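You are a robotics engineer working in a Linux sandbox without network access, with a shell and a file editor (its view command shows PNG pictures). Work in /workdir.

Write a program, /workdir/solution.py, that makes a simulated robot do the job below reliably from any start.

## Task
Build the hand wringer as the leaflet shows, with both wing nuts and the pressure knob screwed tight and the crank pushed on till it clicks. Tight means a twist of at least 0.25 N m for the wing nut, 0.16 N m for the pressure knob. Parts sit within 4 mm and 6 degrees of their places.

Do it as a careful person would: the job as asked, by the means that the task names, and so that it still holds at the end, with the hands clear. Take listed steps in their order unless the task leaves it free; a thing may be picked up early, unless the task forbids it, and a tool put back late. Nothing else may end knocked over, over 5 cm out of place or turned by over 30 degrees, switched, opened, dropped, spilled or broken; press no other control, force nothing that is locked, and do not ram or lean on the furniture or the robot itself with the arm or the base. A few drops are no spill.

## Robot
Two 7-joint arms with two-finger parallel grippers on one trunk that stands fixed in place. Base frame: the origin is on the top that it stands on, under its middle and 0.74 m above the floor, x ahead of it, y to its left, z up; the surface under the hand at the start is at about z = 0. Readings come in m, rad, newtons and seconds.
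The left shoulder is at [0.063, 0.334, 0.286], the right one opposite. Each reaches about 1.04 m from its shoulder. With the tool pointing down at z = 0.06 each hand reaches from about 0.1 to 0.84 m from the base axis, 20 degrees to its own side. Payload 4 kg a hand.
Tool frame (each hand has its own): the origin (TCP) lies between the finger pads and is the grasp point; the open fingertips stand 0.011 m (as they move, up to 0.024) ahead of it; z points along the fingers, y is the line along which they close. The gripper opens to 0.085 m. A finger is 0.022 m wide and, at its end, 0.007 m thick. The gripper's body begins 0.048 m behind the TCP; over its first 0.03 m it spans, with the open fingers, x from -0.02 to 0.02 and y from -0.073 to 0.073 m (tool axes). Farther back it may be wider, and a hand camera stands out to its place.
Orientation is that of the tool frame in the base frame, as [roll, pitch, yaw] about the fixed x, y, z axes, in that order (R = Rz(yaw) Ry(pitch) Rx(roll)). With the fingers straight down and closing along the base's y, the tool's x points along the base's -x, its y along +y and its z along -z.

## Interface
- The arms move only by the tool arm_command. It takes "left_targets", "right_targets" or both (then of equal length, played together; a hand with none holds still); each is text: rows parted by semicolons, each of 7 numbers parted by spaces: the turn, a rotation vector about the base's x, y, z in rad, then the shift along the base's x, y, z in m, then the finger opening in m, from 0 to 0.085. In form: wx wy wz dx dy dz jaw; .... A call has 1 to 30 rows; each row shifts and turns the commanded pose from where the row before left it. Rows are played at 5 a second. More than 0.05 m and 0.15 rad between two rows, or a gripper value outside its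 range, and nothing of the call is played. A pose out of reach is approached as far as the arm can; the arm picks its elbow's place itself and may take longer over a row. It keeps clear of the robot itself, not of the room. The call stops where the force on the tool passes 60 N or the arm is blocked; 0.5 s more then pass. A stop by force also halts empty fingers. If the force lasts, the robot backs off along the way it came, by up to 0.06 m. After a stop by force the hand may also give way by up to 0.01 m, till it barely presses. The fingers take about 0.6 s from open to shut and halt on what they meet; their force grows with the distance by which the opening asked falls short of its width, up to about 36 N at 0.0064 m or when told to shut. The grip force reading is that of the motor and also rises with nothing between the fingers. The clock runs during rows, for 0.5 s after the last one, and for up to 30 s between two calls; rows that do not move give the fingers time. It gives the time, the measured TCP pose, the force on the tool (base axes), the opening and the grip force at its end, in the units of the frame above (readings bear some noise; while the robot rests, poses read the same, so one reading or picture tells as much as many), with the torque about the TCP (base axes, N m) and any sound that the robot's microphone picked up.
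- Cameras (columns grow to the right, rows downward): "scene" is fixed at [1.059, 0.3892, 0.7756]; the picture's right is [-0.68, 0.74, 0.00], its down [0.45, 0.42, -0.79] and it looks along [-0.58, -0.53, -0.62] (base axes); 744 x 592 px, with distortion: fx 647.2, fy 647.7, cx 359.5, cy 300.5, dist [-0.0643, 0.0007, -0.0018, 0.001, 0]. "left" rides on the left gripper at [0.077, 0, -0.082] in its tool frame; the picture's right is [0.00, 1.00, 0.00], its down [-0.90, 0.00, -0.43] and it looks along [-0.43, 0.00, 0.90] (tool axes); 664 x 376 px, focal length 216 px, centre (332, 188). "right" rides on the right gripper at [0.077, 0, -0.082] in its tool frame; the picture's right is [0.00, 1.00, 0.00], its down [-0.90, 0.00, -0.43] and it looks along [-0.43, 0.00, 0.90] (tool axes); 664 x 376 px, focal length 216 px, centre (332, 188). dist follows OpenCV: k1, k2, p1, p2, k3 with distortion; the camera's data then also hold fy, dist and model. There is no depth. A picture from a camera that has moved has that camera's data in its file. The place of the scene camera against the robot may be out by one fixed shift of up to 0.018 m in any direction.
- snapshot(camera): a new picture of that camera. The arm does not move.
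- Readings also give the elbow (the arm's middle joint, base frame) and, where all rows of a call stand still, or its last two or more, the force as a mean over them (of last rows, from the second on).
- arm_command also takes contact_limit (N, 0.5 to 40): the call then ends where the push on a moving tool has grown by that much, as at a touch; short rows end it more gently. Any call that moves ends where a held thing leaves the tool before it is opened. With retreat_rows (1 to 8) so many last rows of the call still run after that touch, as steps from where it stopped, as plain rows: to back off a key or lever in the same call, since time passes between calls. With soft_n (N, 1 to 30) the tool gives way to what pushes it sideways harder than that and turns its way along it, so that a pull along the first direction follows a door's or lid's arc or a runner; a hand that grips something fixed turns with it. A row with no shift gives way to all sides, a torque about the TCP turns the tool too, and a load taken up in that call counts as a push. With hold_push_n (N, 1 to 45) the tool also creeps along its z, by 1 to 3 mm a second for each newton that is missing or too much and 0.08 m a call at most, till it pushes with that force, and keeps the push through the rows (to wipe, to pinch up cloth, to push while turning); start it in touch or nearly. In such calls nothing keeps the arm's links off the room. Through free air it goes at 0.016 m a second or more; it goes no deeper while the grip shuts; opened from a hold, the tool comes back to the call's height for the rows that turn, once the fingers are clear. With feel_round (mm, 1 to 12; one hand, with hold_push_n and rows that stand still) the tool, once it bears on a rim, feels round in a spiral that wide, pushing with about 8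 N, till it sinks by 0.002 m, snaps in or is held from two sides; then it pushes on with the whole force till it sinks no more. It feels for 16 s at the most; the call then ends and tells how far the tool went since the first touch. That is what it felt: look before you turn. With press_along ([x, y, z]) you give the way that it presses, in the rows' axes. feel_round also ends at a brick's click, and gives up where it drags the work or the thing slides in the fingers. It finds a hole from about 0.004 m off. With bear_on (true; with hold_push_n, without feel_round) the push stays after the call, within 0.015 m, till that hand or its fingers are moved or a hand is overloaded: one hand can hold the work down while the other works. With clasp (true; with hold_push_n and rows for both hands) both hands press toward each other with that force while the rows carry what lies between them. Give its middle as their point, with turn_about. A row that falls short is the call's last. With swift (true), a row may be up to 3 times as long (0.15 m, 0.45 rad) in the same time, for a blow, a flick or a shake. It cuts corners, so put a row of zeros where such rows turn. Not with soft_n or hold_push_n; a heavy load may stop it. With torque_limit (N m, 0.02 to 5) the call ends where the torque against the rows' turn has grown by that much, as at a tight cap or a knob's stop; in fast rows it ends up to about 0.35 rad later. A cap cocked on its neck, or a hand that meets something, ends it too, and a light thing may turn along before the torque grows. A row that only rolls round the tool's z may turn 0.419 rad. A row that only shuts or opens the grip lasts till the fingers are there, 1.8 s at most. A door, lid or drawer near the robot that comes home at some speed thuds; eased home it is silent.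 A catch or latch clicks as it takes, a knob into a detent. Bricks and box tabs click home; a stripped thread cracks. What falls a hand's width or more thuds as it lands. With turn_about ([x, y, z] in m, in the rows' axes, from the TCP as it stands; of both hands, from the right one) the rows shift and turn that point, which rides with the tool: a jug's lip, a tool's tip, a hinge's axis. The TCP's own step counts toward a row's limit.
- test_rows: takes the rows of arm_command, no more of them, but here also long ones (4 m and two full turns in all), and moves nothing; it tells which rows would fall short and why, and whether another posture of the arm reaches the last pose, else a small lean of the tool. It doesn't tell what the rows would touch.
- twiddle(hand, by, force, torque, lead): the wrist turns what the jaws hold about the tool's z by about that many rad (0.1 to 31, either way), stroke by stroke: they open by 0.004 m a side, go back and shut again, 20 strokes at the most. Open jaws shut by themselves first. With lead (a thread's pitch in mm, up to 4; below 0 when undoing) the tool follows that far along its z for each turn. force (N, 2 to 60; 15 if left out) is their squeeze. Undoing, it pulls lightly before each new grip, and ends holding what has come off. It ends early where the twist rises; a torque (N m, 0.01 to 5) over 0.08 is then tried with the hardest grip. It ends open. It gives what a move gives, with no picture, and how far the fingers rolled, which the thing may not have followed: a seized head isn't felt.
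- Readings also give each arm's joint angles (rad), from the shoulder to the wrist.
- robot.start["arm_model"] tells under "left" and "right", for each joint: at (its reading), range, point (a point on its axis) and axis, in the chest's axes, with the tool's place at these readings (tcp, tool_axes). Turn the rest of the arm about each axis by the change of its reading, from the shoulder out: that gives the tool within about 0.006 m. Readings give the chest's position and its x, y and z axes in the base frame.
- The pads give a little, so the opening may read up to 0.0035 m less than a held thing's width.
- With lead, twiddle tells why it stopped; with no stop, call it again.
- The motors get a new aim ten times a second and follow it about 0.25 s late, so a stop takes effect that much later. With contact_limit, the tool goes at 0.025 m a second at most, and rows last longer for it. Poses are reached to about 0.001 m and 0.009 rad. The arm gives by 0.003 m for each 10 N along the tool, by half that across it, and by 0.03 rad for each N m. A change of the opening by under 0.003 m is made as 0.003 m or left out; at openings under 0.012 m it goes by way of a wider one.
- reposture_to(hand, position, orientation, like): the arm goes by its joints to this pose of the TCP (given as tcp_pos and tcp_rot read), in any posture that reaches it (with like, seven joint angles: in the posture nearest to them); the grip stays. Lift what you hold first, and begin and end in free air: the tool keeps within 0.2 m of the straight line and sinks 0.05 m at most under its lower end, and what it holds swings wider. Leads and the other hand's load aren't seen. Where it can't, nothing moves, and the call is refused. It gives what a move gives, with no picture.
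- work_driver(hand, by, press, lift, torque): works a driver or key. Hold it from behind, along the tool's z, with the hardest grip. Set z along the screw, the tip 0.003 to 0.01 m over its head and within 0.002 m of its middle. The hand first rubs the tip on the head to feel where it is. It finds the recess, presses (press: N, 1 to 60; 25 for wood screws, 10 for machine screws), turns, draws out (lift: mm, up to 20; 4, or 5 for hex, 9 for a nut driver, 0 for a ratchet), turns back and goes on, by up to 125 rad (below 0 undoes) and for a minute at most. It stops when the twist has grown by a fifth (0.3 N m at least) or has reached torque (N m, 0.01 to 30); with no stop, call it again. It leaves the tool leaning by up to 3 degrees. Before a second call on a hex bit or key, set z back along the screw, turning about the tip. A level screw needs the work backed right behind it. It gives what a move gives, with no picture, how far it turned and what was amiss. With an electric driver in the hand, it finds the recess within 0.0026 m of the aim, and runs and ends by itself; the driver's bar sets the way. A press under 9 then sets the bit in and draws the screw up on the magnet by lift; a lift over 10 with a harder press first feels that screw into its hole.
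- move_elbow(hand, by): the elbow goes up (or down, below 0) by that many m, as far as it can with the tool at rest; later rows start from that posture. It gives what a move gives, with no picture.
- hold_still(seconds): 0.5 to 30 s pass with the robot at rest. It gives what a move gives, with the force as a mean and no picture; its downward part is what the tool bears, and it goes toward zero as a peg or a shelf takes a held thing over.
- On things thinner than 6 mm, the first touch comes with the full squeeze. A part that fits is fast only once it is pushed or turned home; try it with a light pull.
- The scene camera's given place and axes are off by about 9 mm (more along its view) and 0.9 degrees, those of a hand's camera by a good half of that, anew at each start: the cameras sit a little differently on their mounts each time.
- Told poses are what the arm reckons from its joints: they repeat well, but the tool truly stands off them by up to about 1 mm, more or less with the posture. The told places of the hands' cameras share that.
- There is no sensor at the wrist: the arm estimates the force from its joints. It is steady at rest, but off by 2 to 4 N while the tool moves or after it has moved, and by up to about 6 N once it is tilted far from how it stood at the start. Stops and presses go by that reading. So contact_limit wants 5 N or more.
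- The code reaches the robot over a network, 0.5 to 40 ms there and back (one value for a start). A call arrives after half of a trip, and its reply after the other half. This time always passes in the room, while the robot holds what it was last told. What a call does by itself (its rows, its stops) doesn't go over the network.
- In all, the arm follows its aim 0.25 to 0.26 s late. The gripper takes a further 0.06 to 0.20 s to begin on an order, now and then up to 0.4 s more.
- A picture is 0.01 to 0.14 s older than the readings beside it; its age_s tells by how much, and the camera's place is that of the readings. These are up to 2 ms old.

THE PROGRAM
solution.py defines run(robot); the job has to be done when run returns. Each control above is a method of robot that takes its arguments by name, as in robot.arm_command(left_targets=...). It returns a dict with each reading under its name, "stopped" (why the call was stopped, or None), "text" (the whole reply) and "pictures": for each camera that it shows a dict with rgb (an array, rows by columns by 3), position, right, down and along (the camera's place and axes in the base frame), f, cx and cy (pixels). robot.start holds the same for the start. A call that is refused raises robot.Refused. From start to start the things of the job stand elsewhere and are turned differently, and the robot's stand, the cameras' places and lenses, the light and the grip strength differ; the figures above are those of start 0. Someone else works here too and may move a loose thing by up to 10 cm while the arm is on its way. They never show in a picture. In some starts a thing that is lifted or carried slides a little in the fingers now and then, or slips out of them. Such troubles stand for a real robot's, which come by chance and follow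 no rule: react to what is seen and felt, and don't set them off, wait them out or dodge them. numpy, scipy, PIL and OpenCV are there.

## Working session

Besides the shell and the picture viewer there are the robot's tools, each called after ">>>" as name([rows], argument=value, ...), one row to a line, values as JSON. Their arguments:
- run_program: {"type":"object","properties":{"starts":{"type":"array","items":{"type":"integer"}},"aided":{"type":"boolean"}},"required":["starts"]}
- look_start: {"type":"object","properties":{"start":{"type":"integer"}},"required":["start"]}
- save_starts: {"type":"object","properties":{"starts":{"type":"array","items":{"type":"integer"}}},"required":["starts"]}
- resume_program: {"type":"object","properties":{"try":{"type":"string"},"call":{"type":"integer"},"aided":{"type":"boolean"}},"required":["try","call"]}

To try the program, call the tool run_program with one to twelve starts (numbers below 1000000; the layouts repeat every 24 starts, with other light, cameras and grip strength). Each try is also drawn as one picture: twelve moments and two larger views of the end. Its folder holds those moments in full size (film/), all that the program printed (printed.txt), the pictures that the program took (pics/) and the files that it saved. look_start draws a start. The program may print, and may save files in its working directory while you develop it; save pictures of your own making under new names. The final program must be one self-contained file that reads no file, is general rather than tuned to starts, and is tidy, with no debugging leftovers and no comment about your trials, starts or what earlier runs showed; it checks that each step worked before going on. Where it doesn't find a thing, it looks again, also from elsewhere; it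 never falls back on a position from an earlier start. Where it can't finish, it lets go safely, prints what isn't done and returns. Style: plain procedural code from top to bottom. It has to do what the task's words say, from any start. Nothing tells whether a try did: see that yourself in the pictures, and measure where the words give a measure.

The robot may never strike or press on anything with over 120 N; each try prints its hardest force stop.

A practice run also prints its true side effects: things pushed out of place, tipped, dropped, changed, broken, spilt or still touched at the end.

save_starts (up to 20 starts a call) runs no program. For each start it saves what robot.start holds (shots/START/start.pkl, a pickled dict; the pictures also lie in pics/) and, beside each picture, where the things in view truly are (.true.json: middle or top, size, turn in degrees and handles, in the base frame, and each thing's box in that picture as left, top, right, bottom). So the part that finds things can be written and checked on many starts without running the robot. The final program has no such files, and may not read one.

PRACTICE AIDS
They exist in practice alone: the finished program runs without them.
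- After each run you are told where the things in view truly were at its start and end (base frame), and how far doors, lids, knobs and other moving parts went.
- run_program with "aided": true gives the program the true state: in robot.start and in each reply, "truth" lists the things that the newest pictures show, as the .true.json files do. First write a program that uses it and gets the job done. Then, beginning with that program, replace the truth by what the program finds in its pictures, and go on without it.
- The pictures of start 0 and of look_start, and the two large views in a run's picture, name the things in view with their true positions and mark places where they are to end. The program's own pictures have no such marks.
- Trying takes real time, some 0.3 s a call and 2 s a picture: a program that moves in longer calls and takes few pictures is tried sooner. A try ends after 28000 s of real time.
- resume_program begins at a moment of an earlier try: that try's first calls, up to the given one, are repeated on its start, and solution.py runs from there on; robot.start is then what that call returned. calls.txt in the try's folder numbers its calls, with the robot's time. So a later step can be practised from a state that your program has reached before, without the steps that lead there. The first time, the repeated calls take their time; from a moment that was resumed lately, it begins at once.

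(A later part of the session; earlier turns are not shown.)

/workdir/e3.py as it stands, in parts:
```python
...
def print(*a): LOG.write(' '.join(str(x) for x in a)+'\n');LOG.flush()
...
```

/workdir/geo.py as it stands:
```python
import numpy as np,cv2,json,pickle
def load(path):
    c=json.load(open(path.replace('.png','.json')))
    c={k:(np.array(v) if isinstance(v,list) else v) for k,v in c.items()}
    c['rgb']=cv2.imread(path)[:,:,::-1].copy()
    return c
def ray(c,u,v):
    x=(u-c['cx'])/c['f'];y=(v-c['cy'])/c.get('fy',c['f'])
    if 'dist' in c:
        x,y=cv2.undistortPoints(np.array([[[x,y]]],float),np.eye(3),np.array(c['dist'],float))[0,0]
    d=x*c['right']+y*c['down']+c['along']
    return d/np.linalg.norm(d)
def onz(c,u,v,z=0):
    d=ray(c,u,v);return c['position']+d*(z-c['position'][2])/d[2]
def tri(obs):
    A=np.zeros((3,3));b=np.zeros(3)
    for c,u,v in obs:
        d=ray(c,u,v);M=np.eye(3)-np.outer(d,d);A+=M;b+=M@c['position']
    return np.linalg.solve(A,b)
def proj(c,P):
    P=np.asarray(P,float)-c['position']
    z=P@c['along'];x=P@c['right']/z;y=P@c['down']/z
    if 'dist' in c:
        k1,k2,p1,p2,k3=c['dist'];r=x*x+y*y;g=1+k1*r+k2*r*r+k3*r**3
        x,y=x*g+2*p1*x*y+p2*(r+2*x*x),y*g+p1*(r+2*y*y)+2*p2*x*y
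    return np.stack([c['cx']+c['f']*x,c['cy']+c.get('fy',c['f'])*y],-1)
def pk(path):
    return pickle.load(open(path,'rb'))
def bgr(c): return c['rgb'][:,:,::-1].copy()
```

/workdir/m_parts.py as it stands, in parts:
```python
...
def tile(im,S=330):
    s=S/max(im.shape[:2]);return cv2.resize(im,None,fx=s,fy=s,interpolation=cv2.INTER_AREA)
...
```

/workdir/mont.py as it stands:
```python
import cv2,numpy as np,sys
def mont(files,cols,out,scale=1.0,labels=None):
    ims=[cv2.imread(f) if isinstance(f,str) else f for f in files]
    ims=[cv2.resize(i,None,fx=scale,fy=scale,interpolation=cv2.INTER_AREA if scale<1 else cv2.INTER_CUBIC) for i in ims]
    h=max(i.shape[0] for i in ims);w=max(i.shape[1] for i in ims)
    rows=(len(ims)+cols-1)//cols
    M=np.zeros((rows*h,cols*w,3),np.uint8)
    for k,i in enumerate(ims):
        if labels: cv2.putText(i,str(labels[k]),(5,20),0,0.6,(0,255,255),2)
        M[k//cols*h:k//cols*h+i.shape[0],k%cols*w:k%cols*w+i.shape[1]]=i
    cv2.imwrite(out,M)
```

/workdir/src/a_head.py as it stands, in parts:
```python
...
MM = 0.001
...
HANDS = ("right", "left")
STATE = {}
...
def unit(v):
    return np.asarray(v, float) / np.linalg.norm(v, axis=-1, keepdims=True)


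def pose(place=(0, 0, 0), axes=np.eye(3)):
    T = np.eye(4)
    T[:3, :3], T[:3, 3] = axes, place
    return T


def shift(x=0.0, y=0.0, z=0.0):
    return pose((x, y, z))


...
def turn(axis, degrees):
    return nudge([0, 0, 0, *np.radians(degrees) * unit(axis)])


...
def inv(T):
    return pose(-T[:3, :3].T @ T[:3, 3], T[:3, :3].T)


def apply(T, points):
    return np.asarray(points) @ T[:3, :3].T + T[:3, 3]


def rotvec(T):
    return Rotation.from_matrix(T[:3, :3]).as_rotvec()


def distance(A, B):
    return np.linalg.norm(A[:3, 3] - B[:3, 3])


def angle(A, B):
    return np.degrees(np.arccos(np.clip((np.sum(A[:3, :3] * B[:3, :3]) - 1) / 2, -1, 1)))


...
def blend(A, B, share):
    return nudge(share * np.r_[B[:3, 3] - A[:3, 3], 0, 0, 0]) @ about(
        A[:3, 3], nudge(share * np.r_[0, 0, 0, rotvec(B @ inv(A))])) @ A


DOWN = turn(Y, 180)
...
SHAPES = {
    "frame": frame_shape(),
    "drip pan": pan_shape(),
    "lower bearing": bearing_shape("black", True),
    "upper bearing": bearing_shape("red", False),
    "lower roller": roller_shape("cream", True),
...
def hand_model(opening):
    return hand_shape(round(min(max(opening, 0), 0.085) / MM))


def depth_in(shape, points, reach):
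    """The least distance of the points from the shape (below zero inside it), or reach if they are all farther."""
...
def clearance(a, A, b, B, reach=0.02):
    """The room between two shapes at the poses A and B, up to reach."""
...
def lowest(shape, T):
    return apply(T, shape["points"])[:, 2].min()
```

View /workdir/v/lay.png

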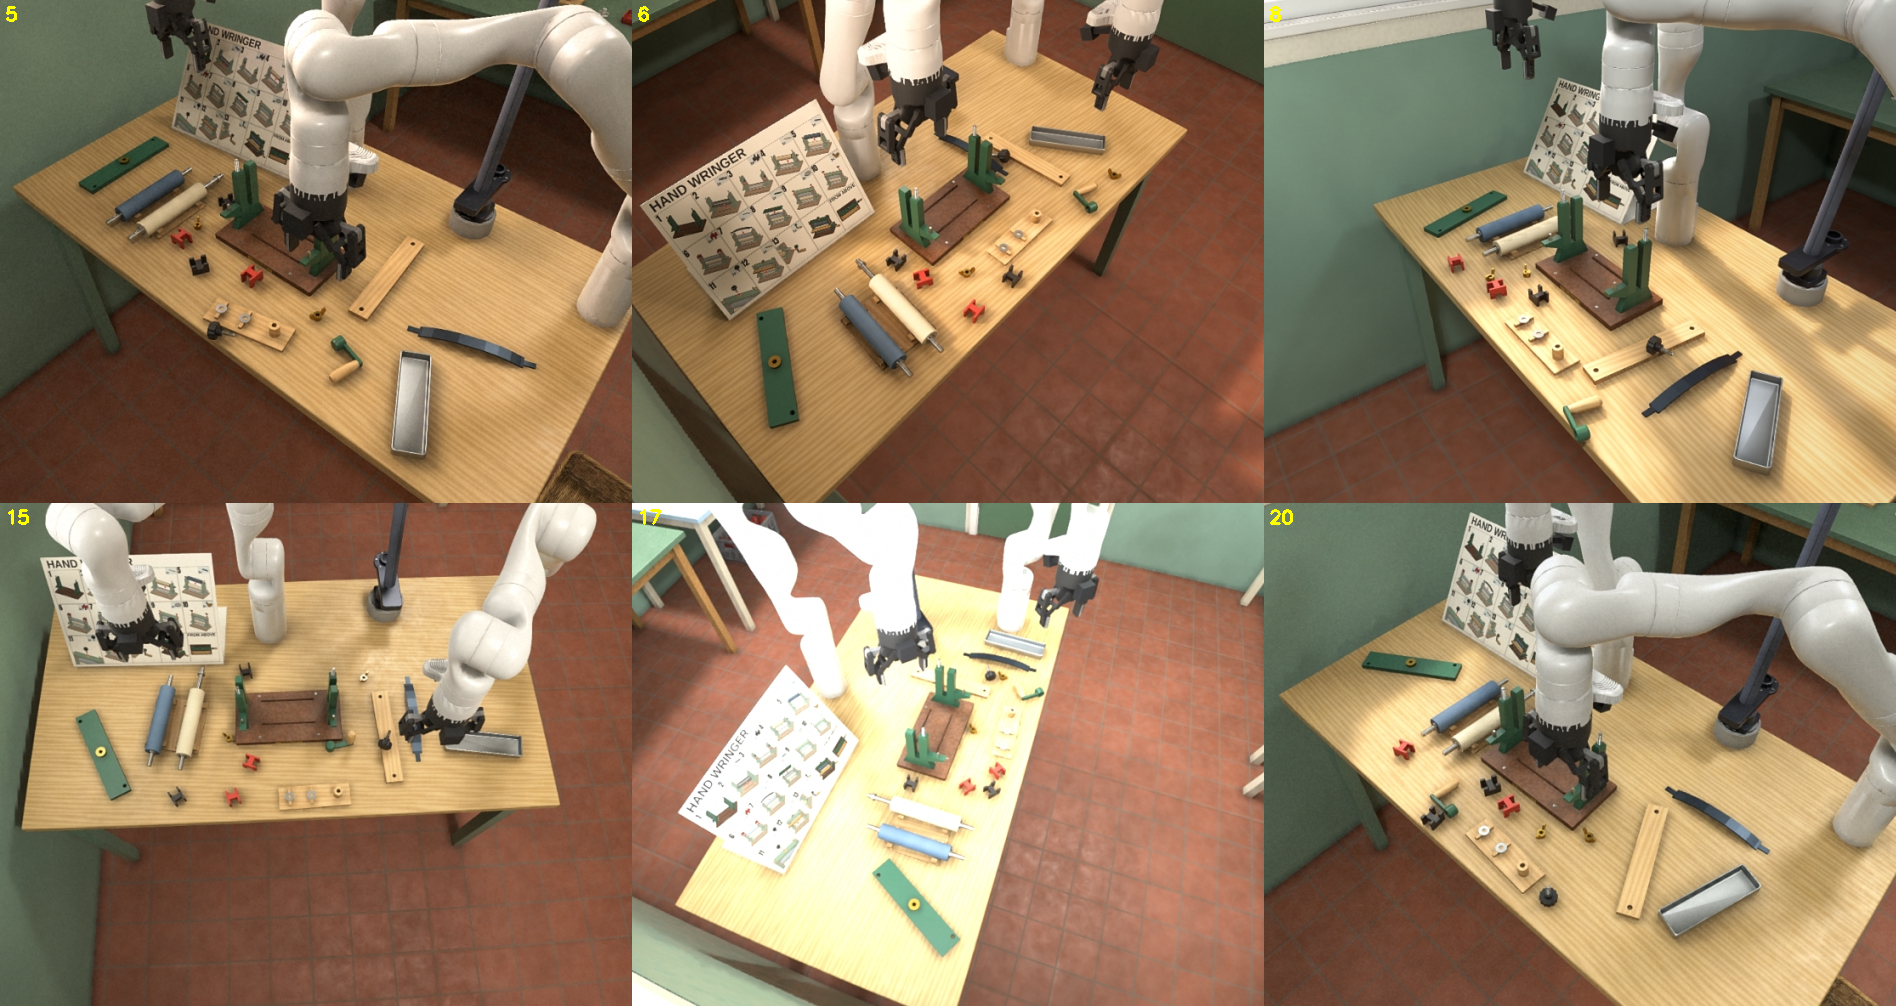

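```bash
cd /workdir && python3 -c "
import pickle,numpy as np
np.set_printoptions(precision=3,suppress=True,linewidth=200)
for i in range(0,24,2):
    s=pickle.load(open(f'shots/{i}/start.pkl','rb'))
    m=s['arm_model']
    print(i,s['chest position'],np.array(s['chest axes'])[0],m['right']['point'][1],m['left']['point'][1],s['right_tcp_pos'],s['left_tcp_pos'],np.array(s['right_joint angles']),s['pictures']['right']['f'],s['pictures']['left']['f'])
print({k:v for k,v in s['pictures']['right'].items() if k!='rgb'})
"; cat e3.py | head -40; tail -30 runs/005_start0/printed.txt | cut -c1-220
```

```text
0 [-0.0, 0.0001, 0.2859] [1. 0. 0.] [0.062, -0.335, 0.0] [0.0632, 0.3344, 0.0] [0.413, -0.4721, 0.3675] [0.4596, 0.0009, 0.388] [ 0.387  0.208  0.977  1.513 -0.173  1.511 -2.55 ] 215.6 215.6
2 [-0.0, 0.0, 0.2857] [1. 0. 0.] [0.0641, -0.3334, 0.0] [0.0637, 0.3339, 0.0] [0.4005, -0.4274, 0.3335] [0.4571, -0.0472, 0.4256] [ 0.88   0.374  1.607  1.688 -0.375  1.475 -2.374] 215.6 215.6
4 [0.0001, 0.0, 0.2858] [1. 0. 0.] [0.0649, -0.3279, 0.0] [0.0616, 0.3351, 0.0] [0.3572, -0.2894, 0.3395] [0.537, 0.0819, 0.3585] [ 1.979 -0.574  1.176  1.801  0.525  1.583  2.281] 215.6 215.6
6 [-0.0, -0.0, 0.2857] [1. 0. 0.] [0.0622, -0.3349, 0.0] [0.0633, 0.3342, 0.0] [0.4282, -0.4575, 0.4112] [0.5419, -0.0395, 0.3297] [ 0.429  0.246  1.037  1.347 -0.213  1.663 -2.567] 215.6 215.6
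8 [-0.0002, -0.0001, 0.2857] [1. 0. 0.] [0.06, -0.3354, 0.0] [0.064, 0.3336, 0.0] [0.3691, -0.5203, 0.4332] [0.4515, -0.0862, 0.3354] [ 0.009  0.127  0.675  1.342 -0.079  1.7   -2.489] 215.6 215.6
10 [-0.0, -0.0, 0.2859] [1. 0. 0.] [0.0599, -0.3354, 0.0] [0.0637, 0.3339, 0.0] [0.3752, -0.393, 0.4241] [0.4554, -0.0597, 0.4177] [-0.01   0.014  0.195  1.47  -0.003  1.658 -2.936] 215.6 215.6
12 [-0.0001, 0.0001, 0.2859] [1. 0. 0.] [0.0642, -0.3333, 0.0] [0.0638, 0.3338, 0.0] [0.3817, -0.4472, 0.3612] [0.4573, -0.047, 0.4129] [ 0.906  0.305  1.66   1.641 -0.305  1.531 -2.37 ] 215.6 215.6
14 [-0.0001, 0.0001, 0.2857] [1. 0. 0.] [0.0581, -0.335, 0.0] [0.0627, 0.3346, 0.0] [0.3382, -0.4243, 0.4274] [0.5433, 0.0169, 0.3415] [-0.354 -0.04  -0.019  1.513 -0.002  1.674 -2.801] 215.6 215.6
16 [-0.0001, -0.0002, 0.2858] [1. 0. 0.] [0.0621, -0.3349, 0.0] [0.0638, 0.3338, 0.0] [0.4225, -0.4566, 0.3285] [0.4576, -0.0435, 0.4064] [ 0.4    0.232  0.941  1.613 -0.19   1.395 -2.58 ] 215.6 215.6
18 [0.0, 0.0001, 0.2858] [1. 0. 0.] [0.0599, -0.3354, 0.0] [0.0637, 0.3339, 0.0] [0.3731, -0.3947, 0.4224] [0.4566, -0.053, 0.4245] [-0.019  0.01   0.192  1.48  -0.002  1.653 -2.929] 215.6 215.6
20 [0.0, 0.0, 0.2858] [1. 0. 0.] [0.0654, -0.3298, 0.0] [0.0631, 0.3344, 0.0] [0.3325, -0.3178, 0.3678] [0.5408, -0.0519, 0.3075] [ 1.604 -0.424  1.049  1.78   0.368  1.581  2.555] 215.6 215.6
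22 [0.0, 0.0001, 0.2859] [1. 0. 0.] [0.0577, -0.3349, 0.0] [0.0633, 0.3343, 0.0] [0.3956, -0.5911, 0.3387] [0.4596, -0.0009, 0.3777] [-0.442  0.274  0.305  1.442 -0.082  1.438 -2.396] 215.6 215.6
{'position': array([ 0.318, -0.591,  0.419]), 'right': array([ 0.   ,  1.   , -0.001]), 'down': array([ 0.903, -0.   ,  0.43 ]), 'along': array([ 0.43 , -0.001, -0.903]), 'f': 215.6, 'cx': 332.0, 'cy': 188.0, 'age_s': 0.043}
import pickle
LOG=open('log.txt','w')
def print(*a): LOG.write(' '.join(str(x) for x in a)+'\n');LOG.flush()
def rep(h,p,R,like=None):
    k=dict(like=list(like)) if like is not None else {}
    t=S['last']['clock']
    r=call('reposture_to',hand=h,position=list(map(float,p)),orientation=list(map(float,Rot.from_matrix(R).as_euler('xyz'))),**k)
    p1,R1=pose(h)
    print('rep',h,np.array(p),'err',(p1-p)*1000,'%.3f'%Rot.from_matrix(R1@R.T).magnitude(),'q',np.array(r[h+'_joint angles']),'dt %.1f'%(r['clock']-t),r['stopped'])
    return r
def run(robot):
    init(robot)
    h='right'
    r=rep(h,[0.45,-0.3,0.3],DOWN,[0.1,0.2,0,1.5,0,1.4,-3.0]);print(r['text'])
    p0,R0=pose(h);c0=snap(h,'x')['position']
    acc=np.zeros(3)
    for d in [(0,0,0)]*2+[(0.0003,0,0)]*4+[(0.03,0,0),(-0.03,0,0),(0,0.03,0),(0,-0.03,0),(0,0,-0.03),(0,0,0.03)]*2+[(0,0,0)]*2:
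        r=send(h,[[0,0,0,*d,0.085]]);acc+=d
        print(d,(pose(h)[0]-p0-acc)*1000,(snap(h,'x')['position']-c0-acc)*1000,Rot.from_matrix(pose(h)[1]@R0.T).as_rotvec(),r['right_wrist_force'],r['clock'])
    call('hold_still',seconds=1);print('still',(pose(h)[0]-p0-acc)*1000,(snap(h,'x')['position']-c0-acc)*1000)
    print(robot.test_rows(right_targets='0 0 0 0.5 0 0 0.085'))
    print(robot.test_rows(right_targets='0 0 1 0.05 0 0 0.085'))
    rep(h,[0.45,-0.12,0.27],Rz(np.pi/2)@DOWN,[0.5,0.2,0,1.5,0,1.4,-1.9])
    RL=Rz(-np.pi/2)@Ry(-np.radians(90+25))@DOWN
    RL=Rz(-np.pi/2)@Ry(-np.radians(75))@DOWN
    r=rep('left',[0.45,0.03,0.28],RL)
    k=0
    for psi in(90,180,270,135):
        rep(h,[0.45,-0.12,0.27],Rz(np.radians(psi))@DOWN,[0.5,0.2,0,1.5,0,1.4,np.radians(psi)-3.6])
        for j in ((0.085,0.06,0.04,0.02,0.0) if psi==90 else (0.0,0.085) if psi==180 else (0.085,)):
            S['jaw'][h]=j;r=send(h,[[0,0,0,0,0,0,j]]);print(j,r['right_grip_width'],r['right_gripper_force'],r['clock'],pose(h)[0])
            c=snap('left','H%02d'%k);c['other']=pose(h);c['jaw']=r['right_grip_width'];pickle.dump(c,open('H%02d.pkl'%k,'wb'))
            c=snap('right','J%02d'%k);c['jaw']=r['right_grip_width'];pickle.dump(c,open('J%02d.pkl'%k,'wb'));k+=1
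    c=call('snapshot',camera='scene')
    rep(h,[0.40,-0.6,0.3],Rz(np.pi/2)@DOWN,[-0.6,0.2,0,1.5,0,1.4,-0.9])
    k=0
    for p,psi in(((0.33,-0.15,0.23),0),((0.33,-0.2,0.23),270),((0.28,-0.17,0.23),180),((0.33,-0.10,0.23),90),((0.36,-0.12,0.22),225)):
        rep('left',p,Rz(np.radians(psi))@DOWN,[1.0,0.8,0,1.0,0,1.4,2.1-np.radians(psi)]);snap('left','L%02d'%k);k+=1
    rep('left',(0.4,0.3,0.3),DOWN,[0.1,0.3,0,1.5,0,1.4,2.9])
    rep(h,[0.18,-0.1,0.2],Rz(np.pi/2)@DOWN,[1.1,0.2,0,1.5,0,1.4,-2.6])
```

```bash
cd /workdir && cat > src/b_motion.py <<'EOF'


# ---------------------------------------------------------------- the arms

def order(name, **arguments):
    reply = getattr(STATE["robot"], name)(**arguments)
    if "left_tcp_pos" in reply:
        STATE["reading"] = reply
    log(name, {k: v for k, v in arguments.items() if "targets" not in k and k not in ("like", "orientation", "position")}, reply.get("clock"), reply["stopped"] or "")  # DEV
    return reply


def reading(hand, name):
    return np.array(STATE["reading"][f"{hand}_{name}"])


def tool(hand):
    return pose(reading(hand, "tcp_pos"), Rotation.from_euler("xyz", reading(hand, "tcp_rot")).as_matrix())


def set_up_arm(hand):
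    """Reads the arm as a ball shoulder, a hinge elbow and a ball wrist."""
    start = STATE["reading"]
    model = start["arm_model"][hand]
    shoulder, elbow, wrist, tcp = np.array([*model["point"][1::2], model["tcp"]])
    links = np.array([elbow - shoulder, wrist - elbow, tcp - wrist])
    signs = np.ones(7)
    signs[::2] = np.sign(np.sum(np.vstack([Z, links]) * model["axis"][::2], 1))
    arm = STATE[hand] = {"shoulder": shoulder + start["chest position"], "lengths": np.linalg.norm(links, axis=1),
                         "signs": signs, "range": np.array(model["range"]), "flange": np.eye(3), "aim": tool(hand),
                         "jaw": 0.085, "held": None, "mount": np.eye(4)}
    arm["flange"] = forward(hand, model["at"])[0][:3, :3].T @ np.array(model["tool_axes"]).T


def forward(hand, joints):
    """The tool's pose at these joint angles, and the places of shoulder, elbow and wrist."""
    arm = STATE[hand]
    q = arm["signs"] * joints
    axes, places = np.eye(3), [arm["shoulder"]]
    for angles, length in zip(q[:6].reshape(3, 2), arm["lengths"]):
        axes = axes @ Rotation.from_euler("ZY", angles).as_matrix()
        places.append(places[-1] + length * axes[:, 2])
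    return pose(places[3], axes @ turn(Z, np.degrees(q[6]))[:3, :3] @ arm["flange"]), np.array(places[:3])


def aim_link(axes, direction, bend):
    """The two joint angles that point a link along direction, and the link's axes then."""
    d = np.einsum("nji,nj->ni", axes, direction)
    roll, pitch = np.arctan2(bend * d[:, 1], bend * d[:, 0]), bend * np.arccos(d[:, 2].clip(-1, 1))
    return roll, pitch, axes @ Rotation.from_euler("ZY", np.c_[roll, pitch]).as_matrix()


def postures(hand, T):
    """Joint angles that reach T with the elbow raised and the joints off their stops, each with its strain."""
    arm = STATE[hand]
    upper, fore, last = arm["lengths"]
    span = T[:3, 3] - last * T[:3, 2] - arm["shoulder"]
    far = np.linalg.norm(span)
    if not 0.265 < far < upper + fore - 0.012:
        return np.zeros((0, 7)), np.zeros(0)
    swivel, shoulder_bend, wrist_bend = np.array(list(
        itertools.product(np.radians(np.arange(-80, 81, 10)), (1, -1), (1, -1)))).T
    side = unit(np.cross(Z, span))
    ahead = (upper ** 2 - fore ** 2 + far ** 2) / (2 * far)
    elbow = ahead * span / far + np.sqrt(upper ** 2 - ahead ** 2) * (
        np.outer(np.cos(swivel), np.cross(span / far, side)) + np.outer(np.sin(swivel), side))
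    q1, q2, axes = aim_link(np.tile(np.eye(3), (len(elbow), 1, 1)), elbow / upper, shoulder_bend)
    q3, q4, axes = aim_link(axes, (span - elbow) / fore, 1)
    q5, q6, axes = aim_link(axes, np.tile(T[:3, 2], (len(elbow), 1)), wrist_bend)
    rest = np.einsum("nji,j->ni", axes, T[:3, :3] @ arm["flange"][0])
    q = np.c_[q1, q2, q3, q4, q5, q6, np.arctan2(rest[:, 1], rest[:, 0])] * arm["signs"]
    slack = np.minimum(q - arm["range"][:, 0], arm["range"][:, 1] - q)
    strain = (np.sum((0.45 - slack).clip(0) ** 2, 1) * 10 + swivel ** 2 + 0.3 * q[:, 2] ** 2 + 0.1 * q[:, 4] ** 2
              + 10 * (0.4 - np.abs(q6)).clip(0) ** 2)
    good = (slack.min(1) > 0.1) & (elbow[:, 2] > -0.02)
    return q[good], strain[good]


def posture(hand, T, near=None, pull=0.1):
    """The easiest posture that reaches T, drawn toward the joint angles near; None where there is none."""
    q, strain = postures(hand, T)
    if near is not None:
        strain = strain + pull * np.sum((q - near) ** 2, 1)
    return q[strain.argmin()] if len(q) else None


def arm_spine(hand, joints):
    """Points along the middle of the upper arm, the forearm and the wrist."""
    T, places = forward(hand, joints)
    places = np.vstack([places, apply(T, (0, 0, -0.12))])
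    return np.vstack([np.linspace(a, b, 10) for a, b in zip(places, places[1:])])


def links_clear(hand, joints):
    """Whether the links keep off the top, the tall things, the trunk and the other arm."""
    spine, other = arm_spine(hand, joints), other_hand(hand)
    column = np.linspace(STATE[hand]["shoulder"] * (1, 1, 0), STATE[hand]["shoulder"], 8)
    trunk = np.vstack([np.linspace((0, 0, 0), (0, 0, 0.9), 20), column * (1, -1, 1),
                       arm_spine(other, reading(other, "joint angles"))])
    return (spine[:20, 2].min() > 0.065 and np.linalg.norm(spine[:, None] - trunk, axis=2).min() > 0.115
            and np.linalg.norm(spine[18:, None] - column, axis=2).min() > 0.125
            and all(depth_in(SHAPES[thing["kind"]], apply(inv(thing["at"]), spine[:20]), np.float64(0.07)) >= 0.07
                    for thing in STATE["things"] if thing["kind"] in ("frame", "leaflet")))


def other_hand(hand):
    return HANDS[1 - HANDS.index(hand)]


def loose_things(but=()):
    """The things that no hand holds."""
    but = [*but, *(STATE[hand]["held"][0] for hand in HANDS if STATE[hand]["held"])]
    return [thing for thing in STATE["things"] if not any(thing is other for other in but)]


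def is_clear(shape, T, margin, things):
    """Whether a shape at T keeps the margin from all these things."""
    points = apply(T, shape["points"])
    low, high = points.min(0) - margin, points.max(0) + margin
    for thing in things:
        theirs = apply(thing["at"], SHAPES[thing["kind"]]["points"])
        if np.all(theirs.max(0) > low) and np.all(theirs.min(0) < high):
            if clearance(shape, T, SHAPES[thing["kind"]], thing["at"], margin) < margin:
                return False
    return True


def way_clear(hand, poses, margin, floor):
    """Whether the hand and what it holds keep the margin from everything and stay above the floor at these poses."""
    moving = [(hand_model(STATE[hand]["jaw"]), np.eye(4))]
    if STATE[hand]["held"]:
        thing, grip = STATE[hand]["held"]
        moving.append((SHAPES[thing["kind"]], inv(grip)))
    things, other = loose_things(), other_hand(hand)
    return all(lowest(shape, T @ offset) > floor and is_clear(shape, T @ offset, margin, things)
               and clearance(shape, T @ offset, hand_model(STATE[other]["jaw"]), tool(other), 0.03) >= margin
               for T in poses for shape, offset in moving)


def line(A, B, step=0.02):
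    count = int(max(distance(A, B) / step, angle(A, B) / 8)) + 1
    return [blend(A, B, (i + 1) / count) for i in range(count)]


def after_move(hand, reply, goal):
    """Notes where the hand is aimed now, and where what it holds has got to."""
    arm = STATE[hand]
    arrived = not reply["stopped"] and distance(tool(hand), goal) < 0.005 and angle(tool(hand), goal) < 2.5
    arm["aim"] = goal if arrived else tool(hand)
    if arm["held"]:
        thing, grip = arm["held"]
        thing["at"] = arm["aim"] @ inv(grip)
    log("   ", hand, "off", (tool(hand)[:3, 3] - goal[:3, 3]) / MM, "%.1f" % angle(tool(hand), goal), "q", reading(hand, "joint angles"), "F", reading(hand, "wrist_force"), "w %.1f" % (reading(hand, "grip_width") / MM))  # DEV
    return arrived


def glide(hand, goal, step=0.03, **options):
    """Moves the tool along a straight line; tells whether it arrived."""
    arm = STATE[hand]
    start = arm["aim"]
    count = min(int(max(distance(start, goal) / step, angle(start, goal) / 7)) + 1, 30)
    row = [*rotvec(goal @ inv(start)) / count, *(goal[:3, 3] - start[:3, 3]) / count, arm["jaw"]]
    rows = "; ".join([" ".join(f"{value:.6f}" for value in row)] * count)
    return after_move(hand, order("arm_command", **{f"{hand}_targets": rows}, **options), goal)


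def set_jaw(hand, opening):
    STATE[hand]["jaw"] = float(np.clip(opening, 0, 0.085))
    glide(hand, STATE[hand]["aim"])
    return float(reading(hand, "grip_width"))


def swing(hand, joints, goal):
    """Moves by the joints to the posture that reaches goal, in stages; tells whether it arrived."""
    start = reading(hand, "joint angles")
    stages = int(np.abs((joints - start) * (1, 1, 1, 1, 1, 1, 0.4)).max() / 0.9) + 1
    for stage in range(1, stages + 1):
        like = start + (joints - start) * stage / stages
        T = goal if stage == stages else forward(hand, like)[0]
        try:
            reply = order("reposture_to", hand=hand, position=T[:3, 3].tolist(), like=like.tolist(),
                          orientation=Rotation.from_matrix(T[:3, :3]).as_euler("xyz").tolist())
        except STATE["robot"].Refused as refusal:
            log("refused", refusal)  # DEV
            return False
        if not after_move(hand, reply, T):
            return False
    return True


def swing_clear(hand, start, end):
    path = np.linspace(start, end, int(np.abs(end - start).max() / 0.07) + 3)[1:]
    return (all(links_clear(hand, q) for q in path[::2])
            and way_clear(hand, [forward(hand, q)[0] for q in path[::-1]], 0.02, 0.06))


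def travel(hand, goal, joints=None):
    """Takes the hand to goal through free air, no higher than it needs to go."""
    arm = STATE[hand]
    joints = posture(hand, goal, reading(hand, "joint angles")) if joints is None else joints
    if joints is None:
        raise RuntimeError(f"the {hand} hand can't reach its goal")
    routes = sorted(itertools.product((0, 0.05, 0.1, 0.16, 0.23, 0.3), repeat=2), key=lambda r: sum(r) + max(r))
    for _ in range(3):
        now = reading(hand, "joint angles")
        for rise, fall in routes:
            up, over = shift(z=rise) @ arm["aim"], shift(z=fall) @ goal
            first = posture(hand, up, now, 100) if rise else now
            second = posture(hand, over, joints, 100) if fall else joints
            if first is None or second is None or not swing_clear(hand, first, second):
                continue
            if way_clear(hand, line(arm["aim"], up) * (rise > 0) + line(over, goal) * (fall > 0), 0.002, 0):
                log("route", hand, rise, fall, goal[:3, 3])  # DEV
                if (not rise or glide(hand, up)) and swing(hand, second, over) and (not fall or glide(hand, goal)):
                    return
                routes.remove((rise, fall))
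                break
        check_held(hand)
    raise RuntimeError(f"the {hand} hand found no way to its goal")


def check_held(hand):
    pass


def park(hand):
    """Draws the hand back to its own side, out of the other's way."""
    side = np.sign(STATE[hand]["shoulder"][1])
    goal = pose(STATE[hand]["shoulder"] * (1, 1, 0) + (0.22, 0.2 * side, 0.36)) @ turn(Z, -90 * side) @ DOWN
    if distance(STATE[hand]["aim"], goal) > 0.01:
        travel(hand, goal)
EOF
cat > src/z_dev.py <<'EOF'


import pickle, time  # DEV
np.set_printoptions(precision=3, suppress=True, linewidth=220)  # DEV
LOG = []  # DEV
def log(*a):  # DEV
    if not LOG: LOG.append(open("log.txt", "w"))  # DEV
    LOG[0].write(" ".join(str(x) for x in a) + "\n"); LOG[0].flush()  # DEV
EOF
cat > t1.py <<'EOF'
exec(open('src/a_head.py').read()+open('src/b_motion.py').read()+open('src/z_dev.py').read())
STATE['reading']=pickle.load(open('shots/0/start.pkl','rb'));STATE['things']=[]
for h in HANDS:set_up_arm(h)
for h in HANDS:
    q=reading(h,'joint angles');T,p=forward(h,q);print(STATE[h]['signs'],STATE[h]['flange'],distance(T,tool(h)),angle(T,tool(h)))
    for psi in(0,90,180,270):
        T=pose((0.35,-0.2,0.2))@turn(Z,psi)@DOWN
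        t=time.time();q=posture(h,T);dt=time.time()-t
        print(psi,q,distance(forward(h,q)[0],T),angle(forward(h,q)[0],T),dt,links_clear(h,q))
EOF
python3 t1.py
```

```text
[ 1.  1. -1.  1. -1.  1. -1.] [[-1.  0.  0.]
 [-0. -1.  0.]
 [ 0.  0.  1.]] 0.010659409115152748 0.0
0 [0.438 0.164 0.    2.062 0.    0.916 2.704] 4.972820174300706e-16 0.0 0.0006010532379150391 True
90 [ 0.438  0.164  0.     2.062 -0.     0.916 -2.009] 3.6506759942727966e-16 0.0 0.00043272972106933594 True
180 [ 0.438  0.164 -0.     2.062  0.     0.916 -0.438] 3.188872858294072e-16 0.0 0.00039768218994140625 True
270 [0.438 0.164 0.    2.062 0.    0.916 1.133] 2.9504581591051765e-16 0.0 0.0003848075866699219 True
[-1.  1.  1.  1.  1.  1.  1.] [[-1. -0.  0.]
 [ 0. -1.  0.]
 [ 0.  0.  1.]] 0.0062638459969167545 0.07157734820130593
0 [ 1.078  0.795  0.     1.004 -0.     1.343  2.063] 2.237726045655905e-16 0.0 0.00039505958557128906 True
90 [ 1.078  0.795  0.     1.004 -0.     1.343  0.493] 1.6883057536160649e-16 0.0 0.0003707408905029297 True
180 [ 1.078  0.795  0.     1.004 -0.     1.343 -1.078] 1.3597399555105182e-16 0.0 0.00036978721618652344 True
270 [ 1.078  0.795  0.     1.004 -0.     1.343 -2.649] 2.237726045655905e-16 0.0 0.0003628730773925781 True
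```

```bash
cd /workdir && python3 -c "
from geo import *
from mont import *
for k in range(0,12):
    c=pk('runs/004_start0/R%02d.pkl'%k);print(k,c['position'].round(2),c['along'].round(2))
mont([bgr(pk('runs/004_start0/R%02d.pkl'%k)) for k in (0,1,2,3,4,5)],2,'v/a.png',1.2,list(range(6)))
"
```

```text
0 [ 0.3  -0.28  0.3 ] [ 0.43 -0.   -0.9 ]
1 [ 0.29 -0.18  0.3 ] [ 0.43  0.   -0.9 ]
2 [ 0.29 -0.38  0.3 ] [ 0.43  0.   -0.9 ]
3 [ 0.19 -0.3   0.25] [ 0.68 -0.   -0.74]
4 [ 0.2  -0.29  0.23] [ 0.65 -0.   -0.76]
5 [ 0.23 -0.28  0.31] [ 0.44  0.   -0.9 ]
6 [ 0.34 -0.31  0.31] [-0.    0.43 -0.9 ]
7 [ 0.34 -0.21  0.3 ] [-0.    0.42 -0.91]
8 [ 0.34 -0.35  0.26] [-0.    0.72 -0.7 ]
9 [ 0.34 -0.56  0.26] [ 0.    0.71 -0.7 ]
10 [ 0.34 -0.59  0.17] [ 0.    0.83 -0.56]
11 [ 0.34 -0.56  0.32] [-0.    0.42 -0.91]
```

View /workdir/v/a.png

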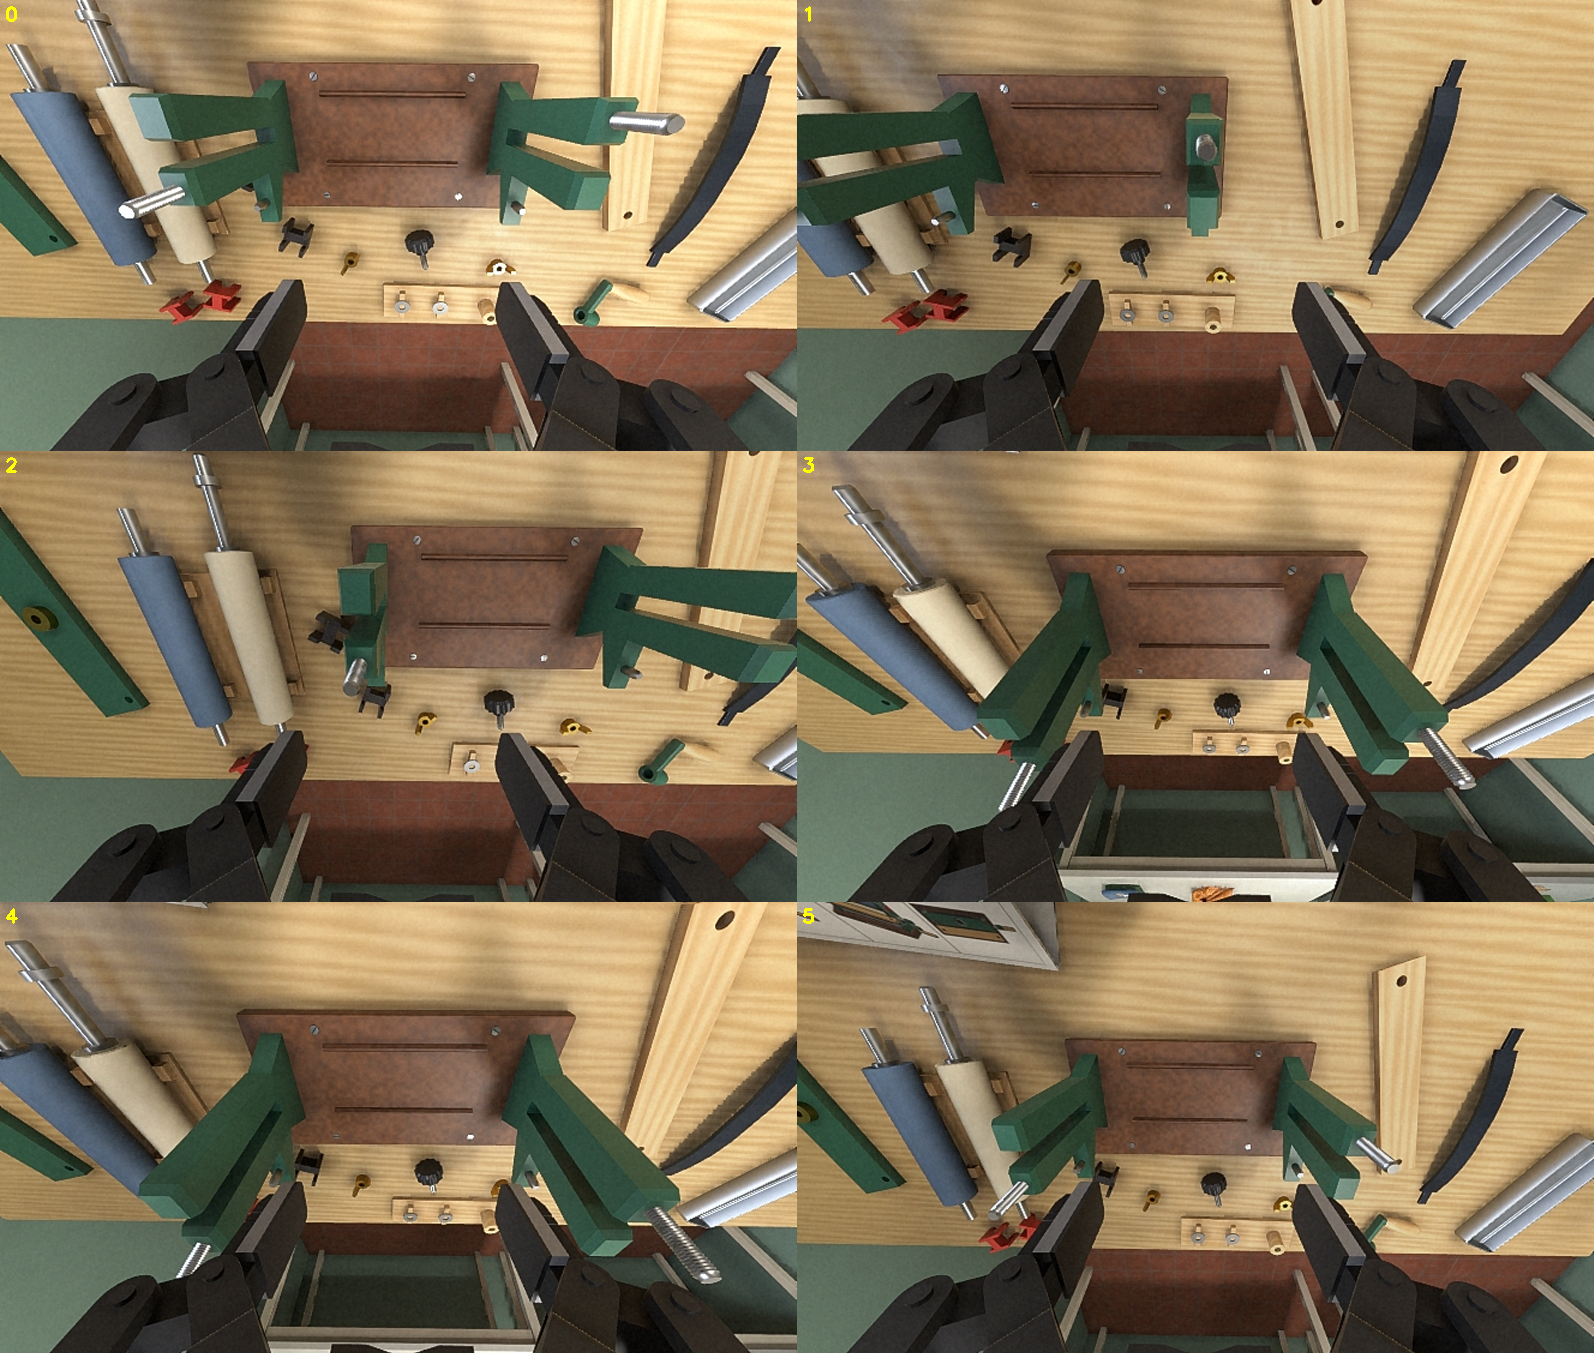

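```bash
cd /workdir && cat > t2.py <<'EOF'
exec(open('src/a_head.py').read()+open('src/b_motion.py').read()+open('src/z_dev.py').read())
np.set_printoptions(precision=5)
for h in HANDS:
    L=[]
    for i in range(24):
        s=STATE['reading']=pickle.load(open(f'shots/{i}/start.pkl','rb'));c=s['pictures'][h]
        u,_,vt=np.linalg.svd(np.array([c['right'],c['down'],c['along']]).T)
        L.append(inv(tool(h))@pose(c['position'],u@vt))
    L=np.array(L);print(L.mean(0),L.std(0)[:3,2:].T,np.degrees(np.arctan2(L.mean(0)[0,2],L.mean(0)[2,2])))
print(repr(c['position']),c['along'].tolist(),s['right_tcp_pos'],s['right_tcp_rot'])
c=pickle.load(open('runs/005_start0/J00.pkl','rb'));print(c['position'].tolist(),c['along'].tolist())
EOF
python3 t2.py
```

```text
[[-0.0001  -0.90259 -0.43049  0.07697]
 [ 1.      -0.00008 -0.00006 -0.00005]
 [ 0.00002 -0.43049  0.90259 -0.08061]
 [ 0.       0.       0.       1.     ]] [[0.00095 0.00089 0.00045]
 [0.00045 0.00057 0.00018]] -25.498798592782162
[[-0.00019 -0.90259 -0.43051  0.07694]
 [ 1.      -0.00026  0.00011 -0.0001 ]
 [-0.00022 -0.43051  0.90259 -0.08119]
 [ 0.       0.       0.       1.     ]] [[0.0012  0.00109 0.00057]
 [0.0008  0.0009  0.00018]] -25.49967802942755
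array([ 0.3787, -0.0748,  0.4449]) [0.4309, -0.0013, -0.9024] [0.3681, -0.556, 0.3903] [3.141, 0.0, -3.14]
[0.4502, -0.1973, 0.3507] [-0.0022, 0.43, -0.9028]
```

```bash
cd /workdir && cat > t2.py <<'EOF'
exec(open('src/a_head.py').read()+open('src/b_motion.py').read()+open('src/z_dev.py').read())
import glob
for f in sorted(glob.glob('runs/005_start0/[JL]0*.pkl'))+sorted(glob.glob('runs/004_start0/R*.pkl'))[::5]:
    c=pickle.load(open(f,'rb'))
    print(f[-7:],c.get('jaw'),apply(inv(pose(*c['tcp'])),c['position'])*1000,c['tcp'][0])
EOF
python3 t2.py
```

```text
J00.pkl 0.0851 [ 77.48    0.667 -80.322] [ 0.451 -0.12   0.27 ]
J01.pkl 0.06 [ 77.48    0.667 -80.322] [ 0.451 -0.12   0.27 ]
J02.pkl 0.04 [ 77.48    0.667 -80.322] [ 0.451 -0.12   0.27 ]
J03.pkl 0.02 [ 77.48    0.667 -80.322] [ 0.451 -0.12   0.27 ]
J04.pkl 0.0 [ 77.48    0.667 -80.322] [ 0.451 -0.12   0.27 ]
J05.pkl 0.0 [ 76.241   0.262 -80.653] [ 0.45 -0.12  0.27]
J06.pkl 0.0851 [ 76.241   0.262 -80.653] [ 0.45 -0.12  0.27]
J07.pkl 0.0851 [ 76.398  -0.662 -80.501] [ 0.45 -0.12  0.27]
J08.pkl 0.0851 [ 76.672   1.022 -80.649] [ 0.45 -0.12  0.27]
L00.pkl None [ 77.402  -1.022 -81.307] [ 0.33 -0.15  0.23]
L01.pkl None [ 75.397  -0.991 -81.299] [ 0.33  -0.199  0.23 ]
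L02.pkl None [ 76.698   0.878 -81.299] [ 0.28 -0.17  0.23]
L03.pkl None [ 78.164   0.78  -80.844] [ 0.33 -0.1   0.23]
L04.pkl None [ 75.287   0.287 -81.251] [ 0.36 -0.12  0.22]
R00.pkl None [ 77.24   -0.365 -80.254] [ 0.377 -0.28   0.22 ]
R05.pkl None [ 77.217  -0.195 -81.065] [ 0.307 -0.281  0.23 ]
R10.pkl None [ 77.694   0.549 -80.943] [ 0.336 -0.48   0.14 ]
R15.pkl None [ 76.807   0.331 -80.2  ] [ 0.397 -0.28   0.19 ]
R20.pkl None [ 76.57   -0.332 -80.43 ] [ 0.337 -0.309  0.211]
R25.pkl None [ 76.399  -0.538 -80.6  ] [ 0.559 -0.58   0.064]
R30.pkl None [ 76.555   0.882 -80.935] [ 0.449 -0.39   0.065]
R35.pkl None [ 77.302   0.641 -80.398] [ 0.499 -0.119  0.065]
R40.pkl None [ 77.204  -0.34  -80.501] [ 0.501 -0.389  0.065]
R45.pkl None [ 77.563   0.43  -80.728] [ 0.369 -0.679  0.085]
R52.pkl None [ 77.701   0.536 -81.199] [0.5  0.2  0.08]
R57.pkl None [ 75.727  -0.486 -81.198] [ 0.56  -0.001  0.06 ]
```

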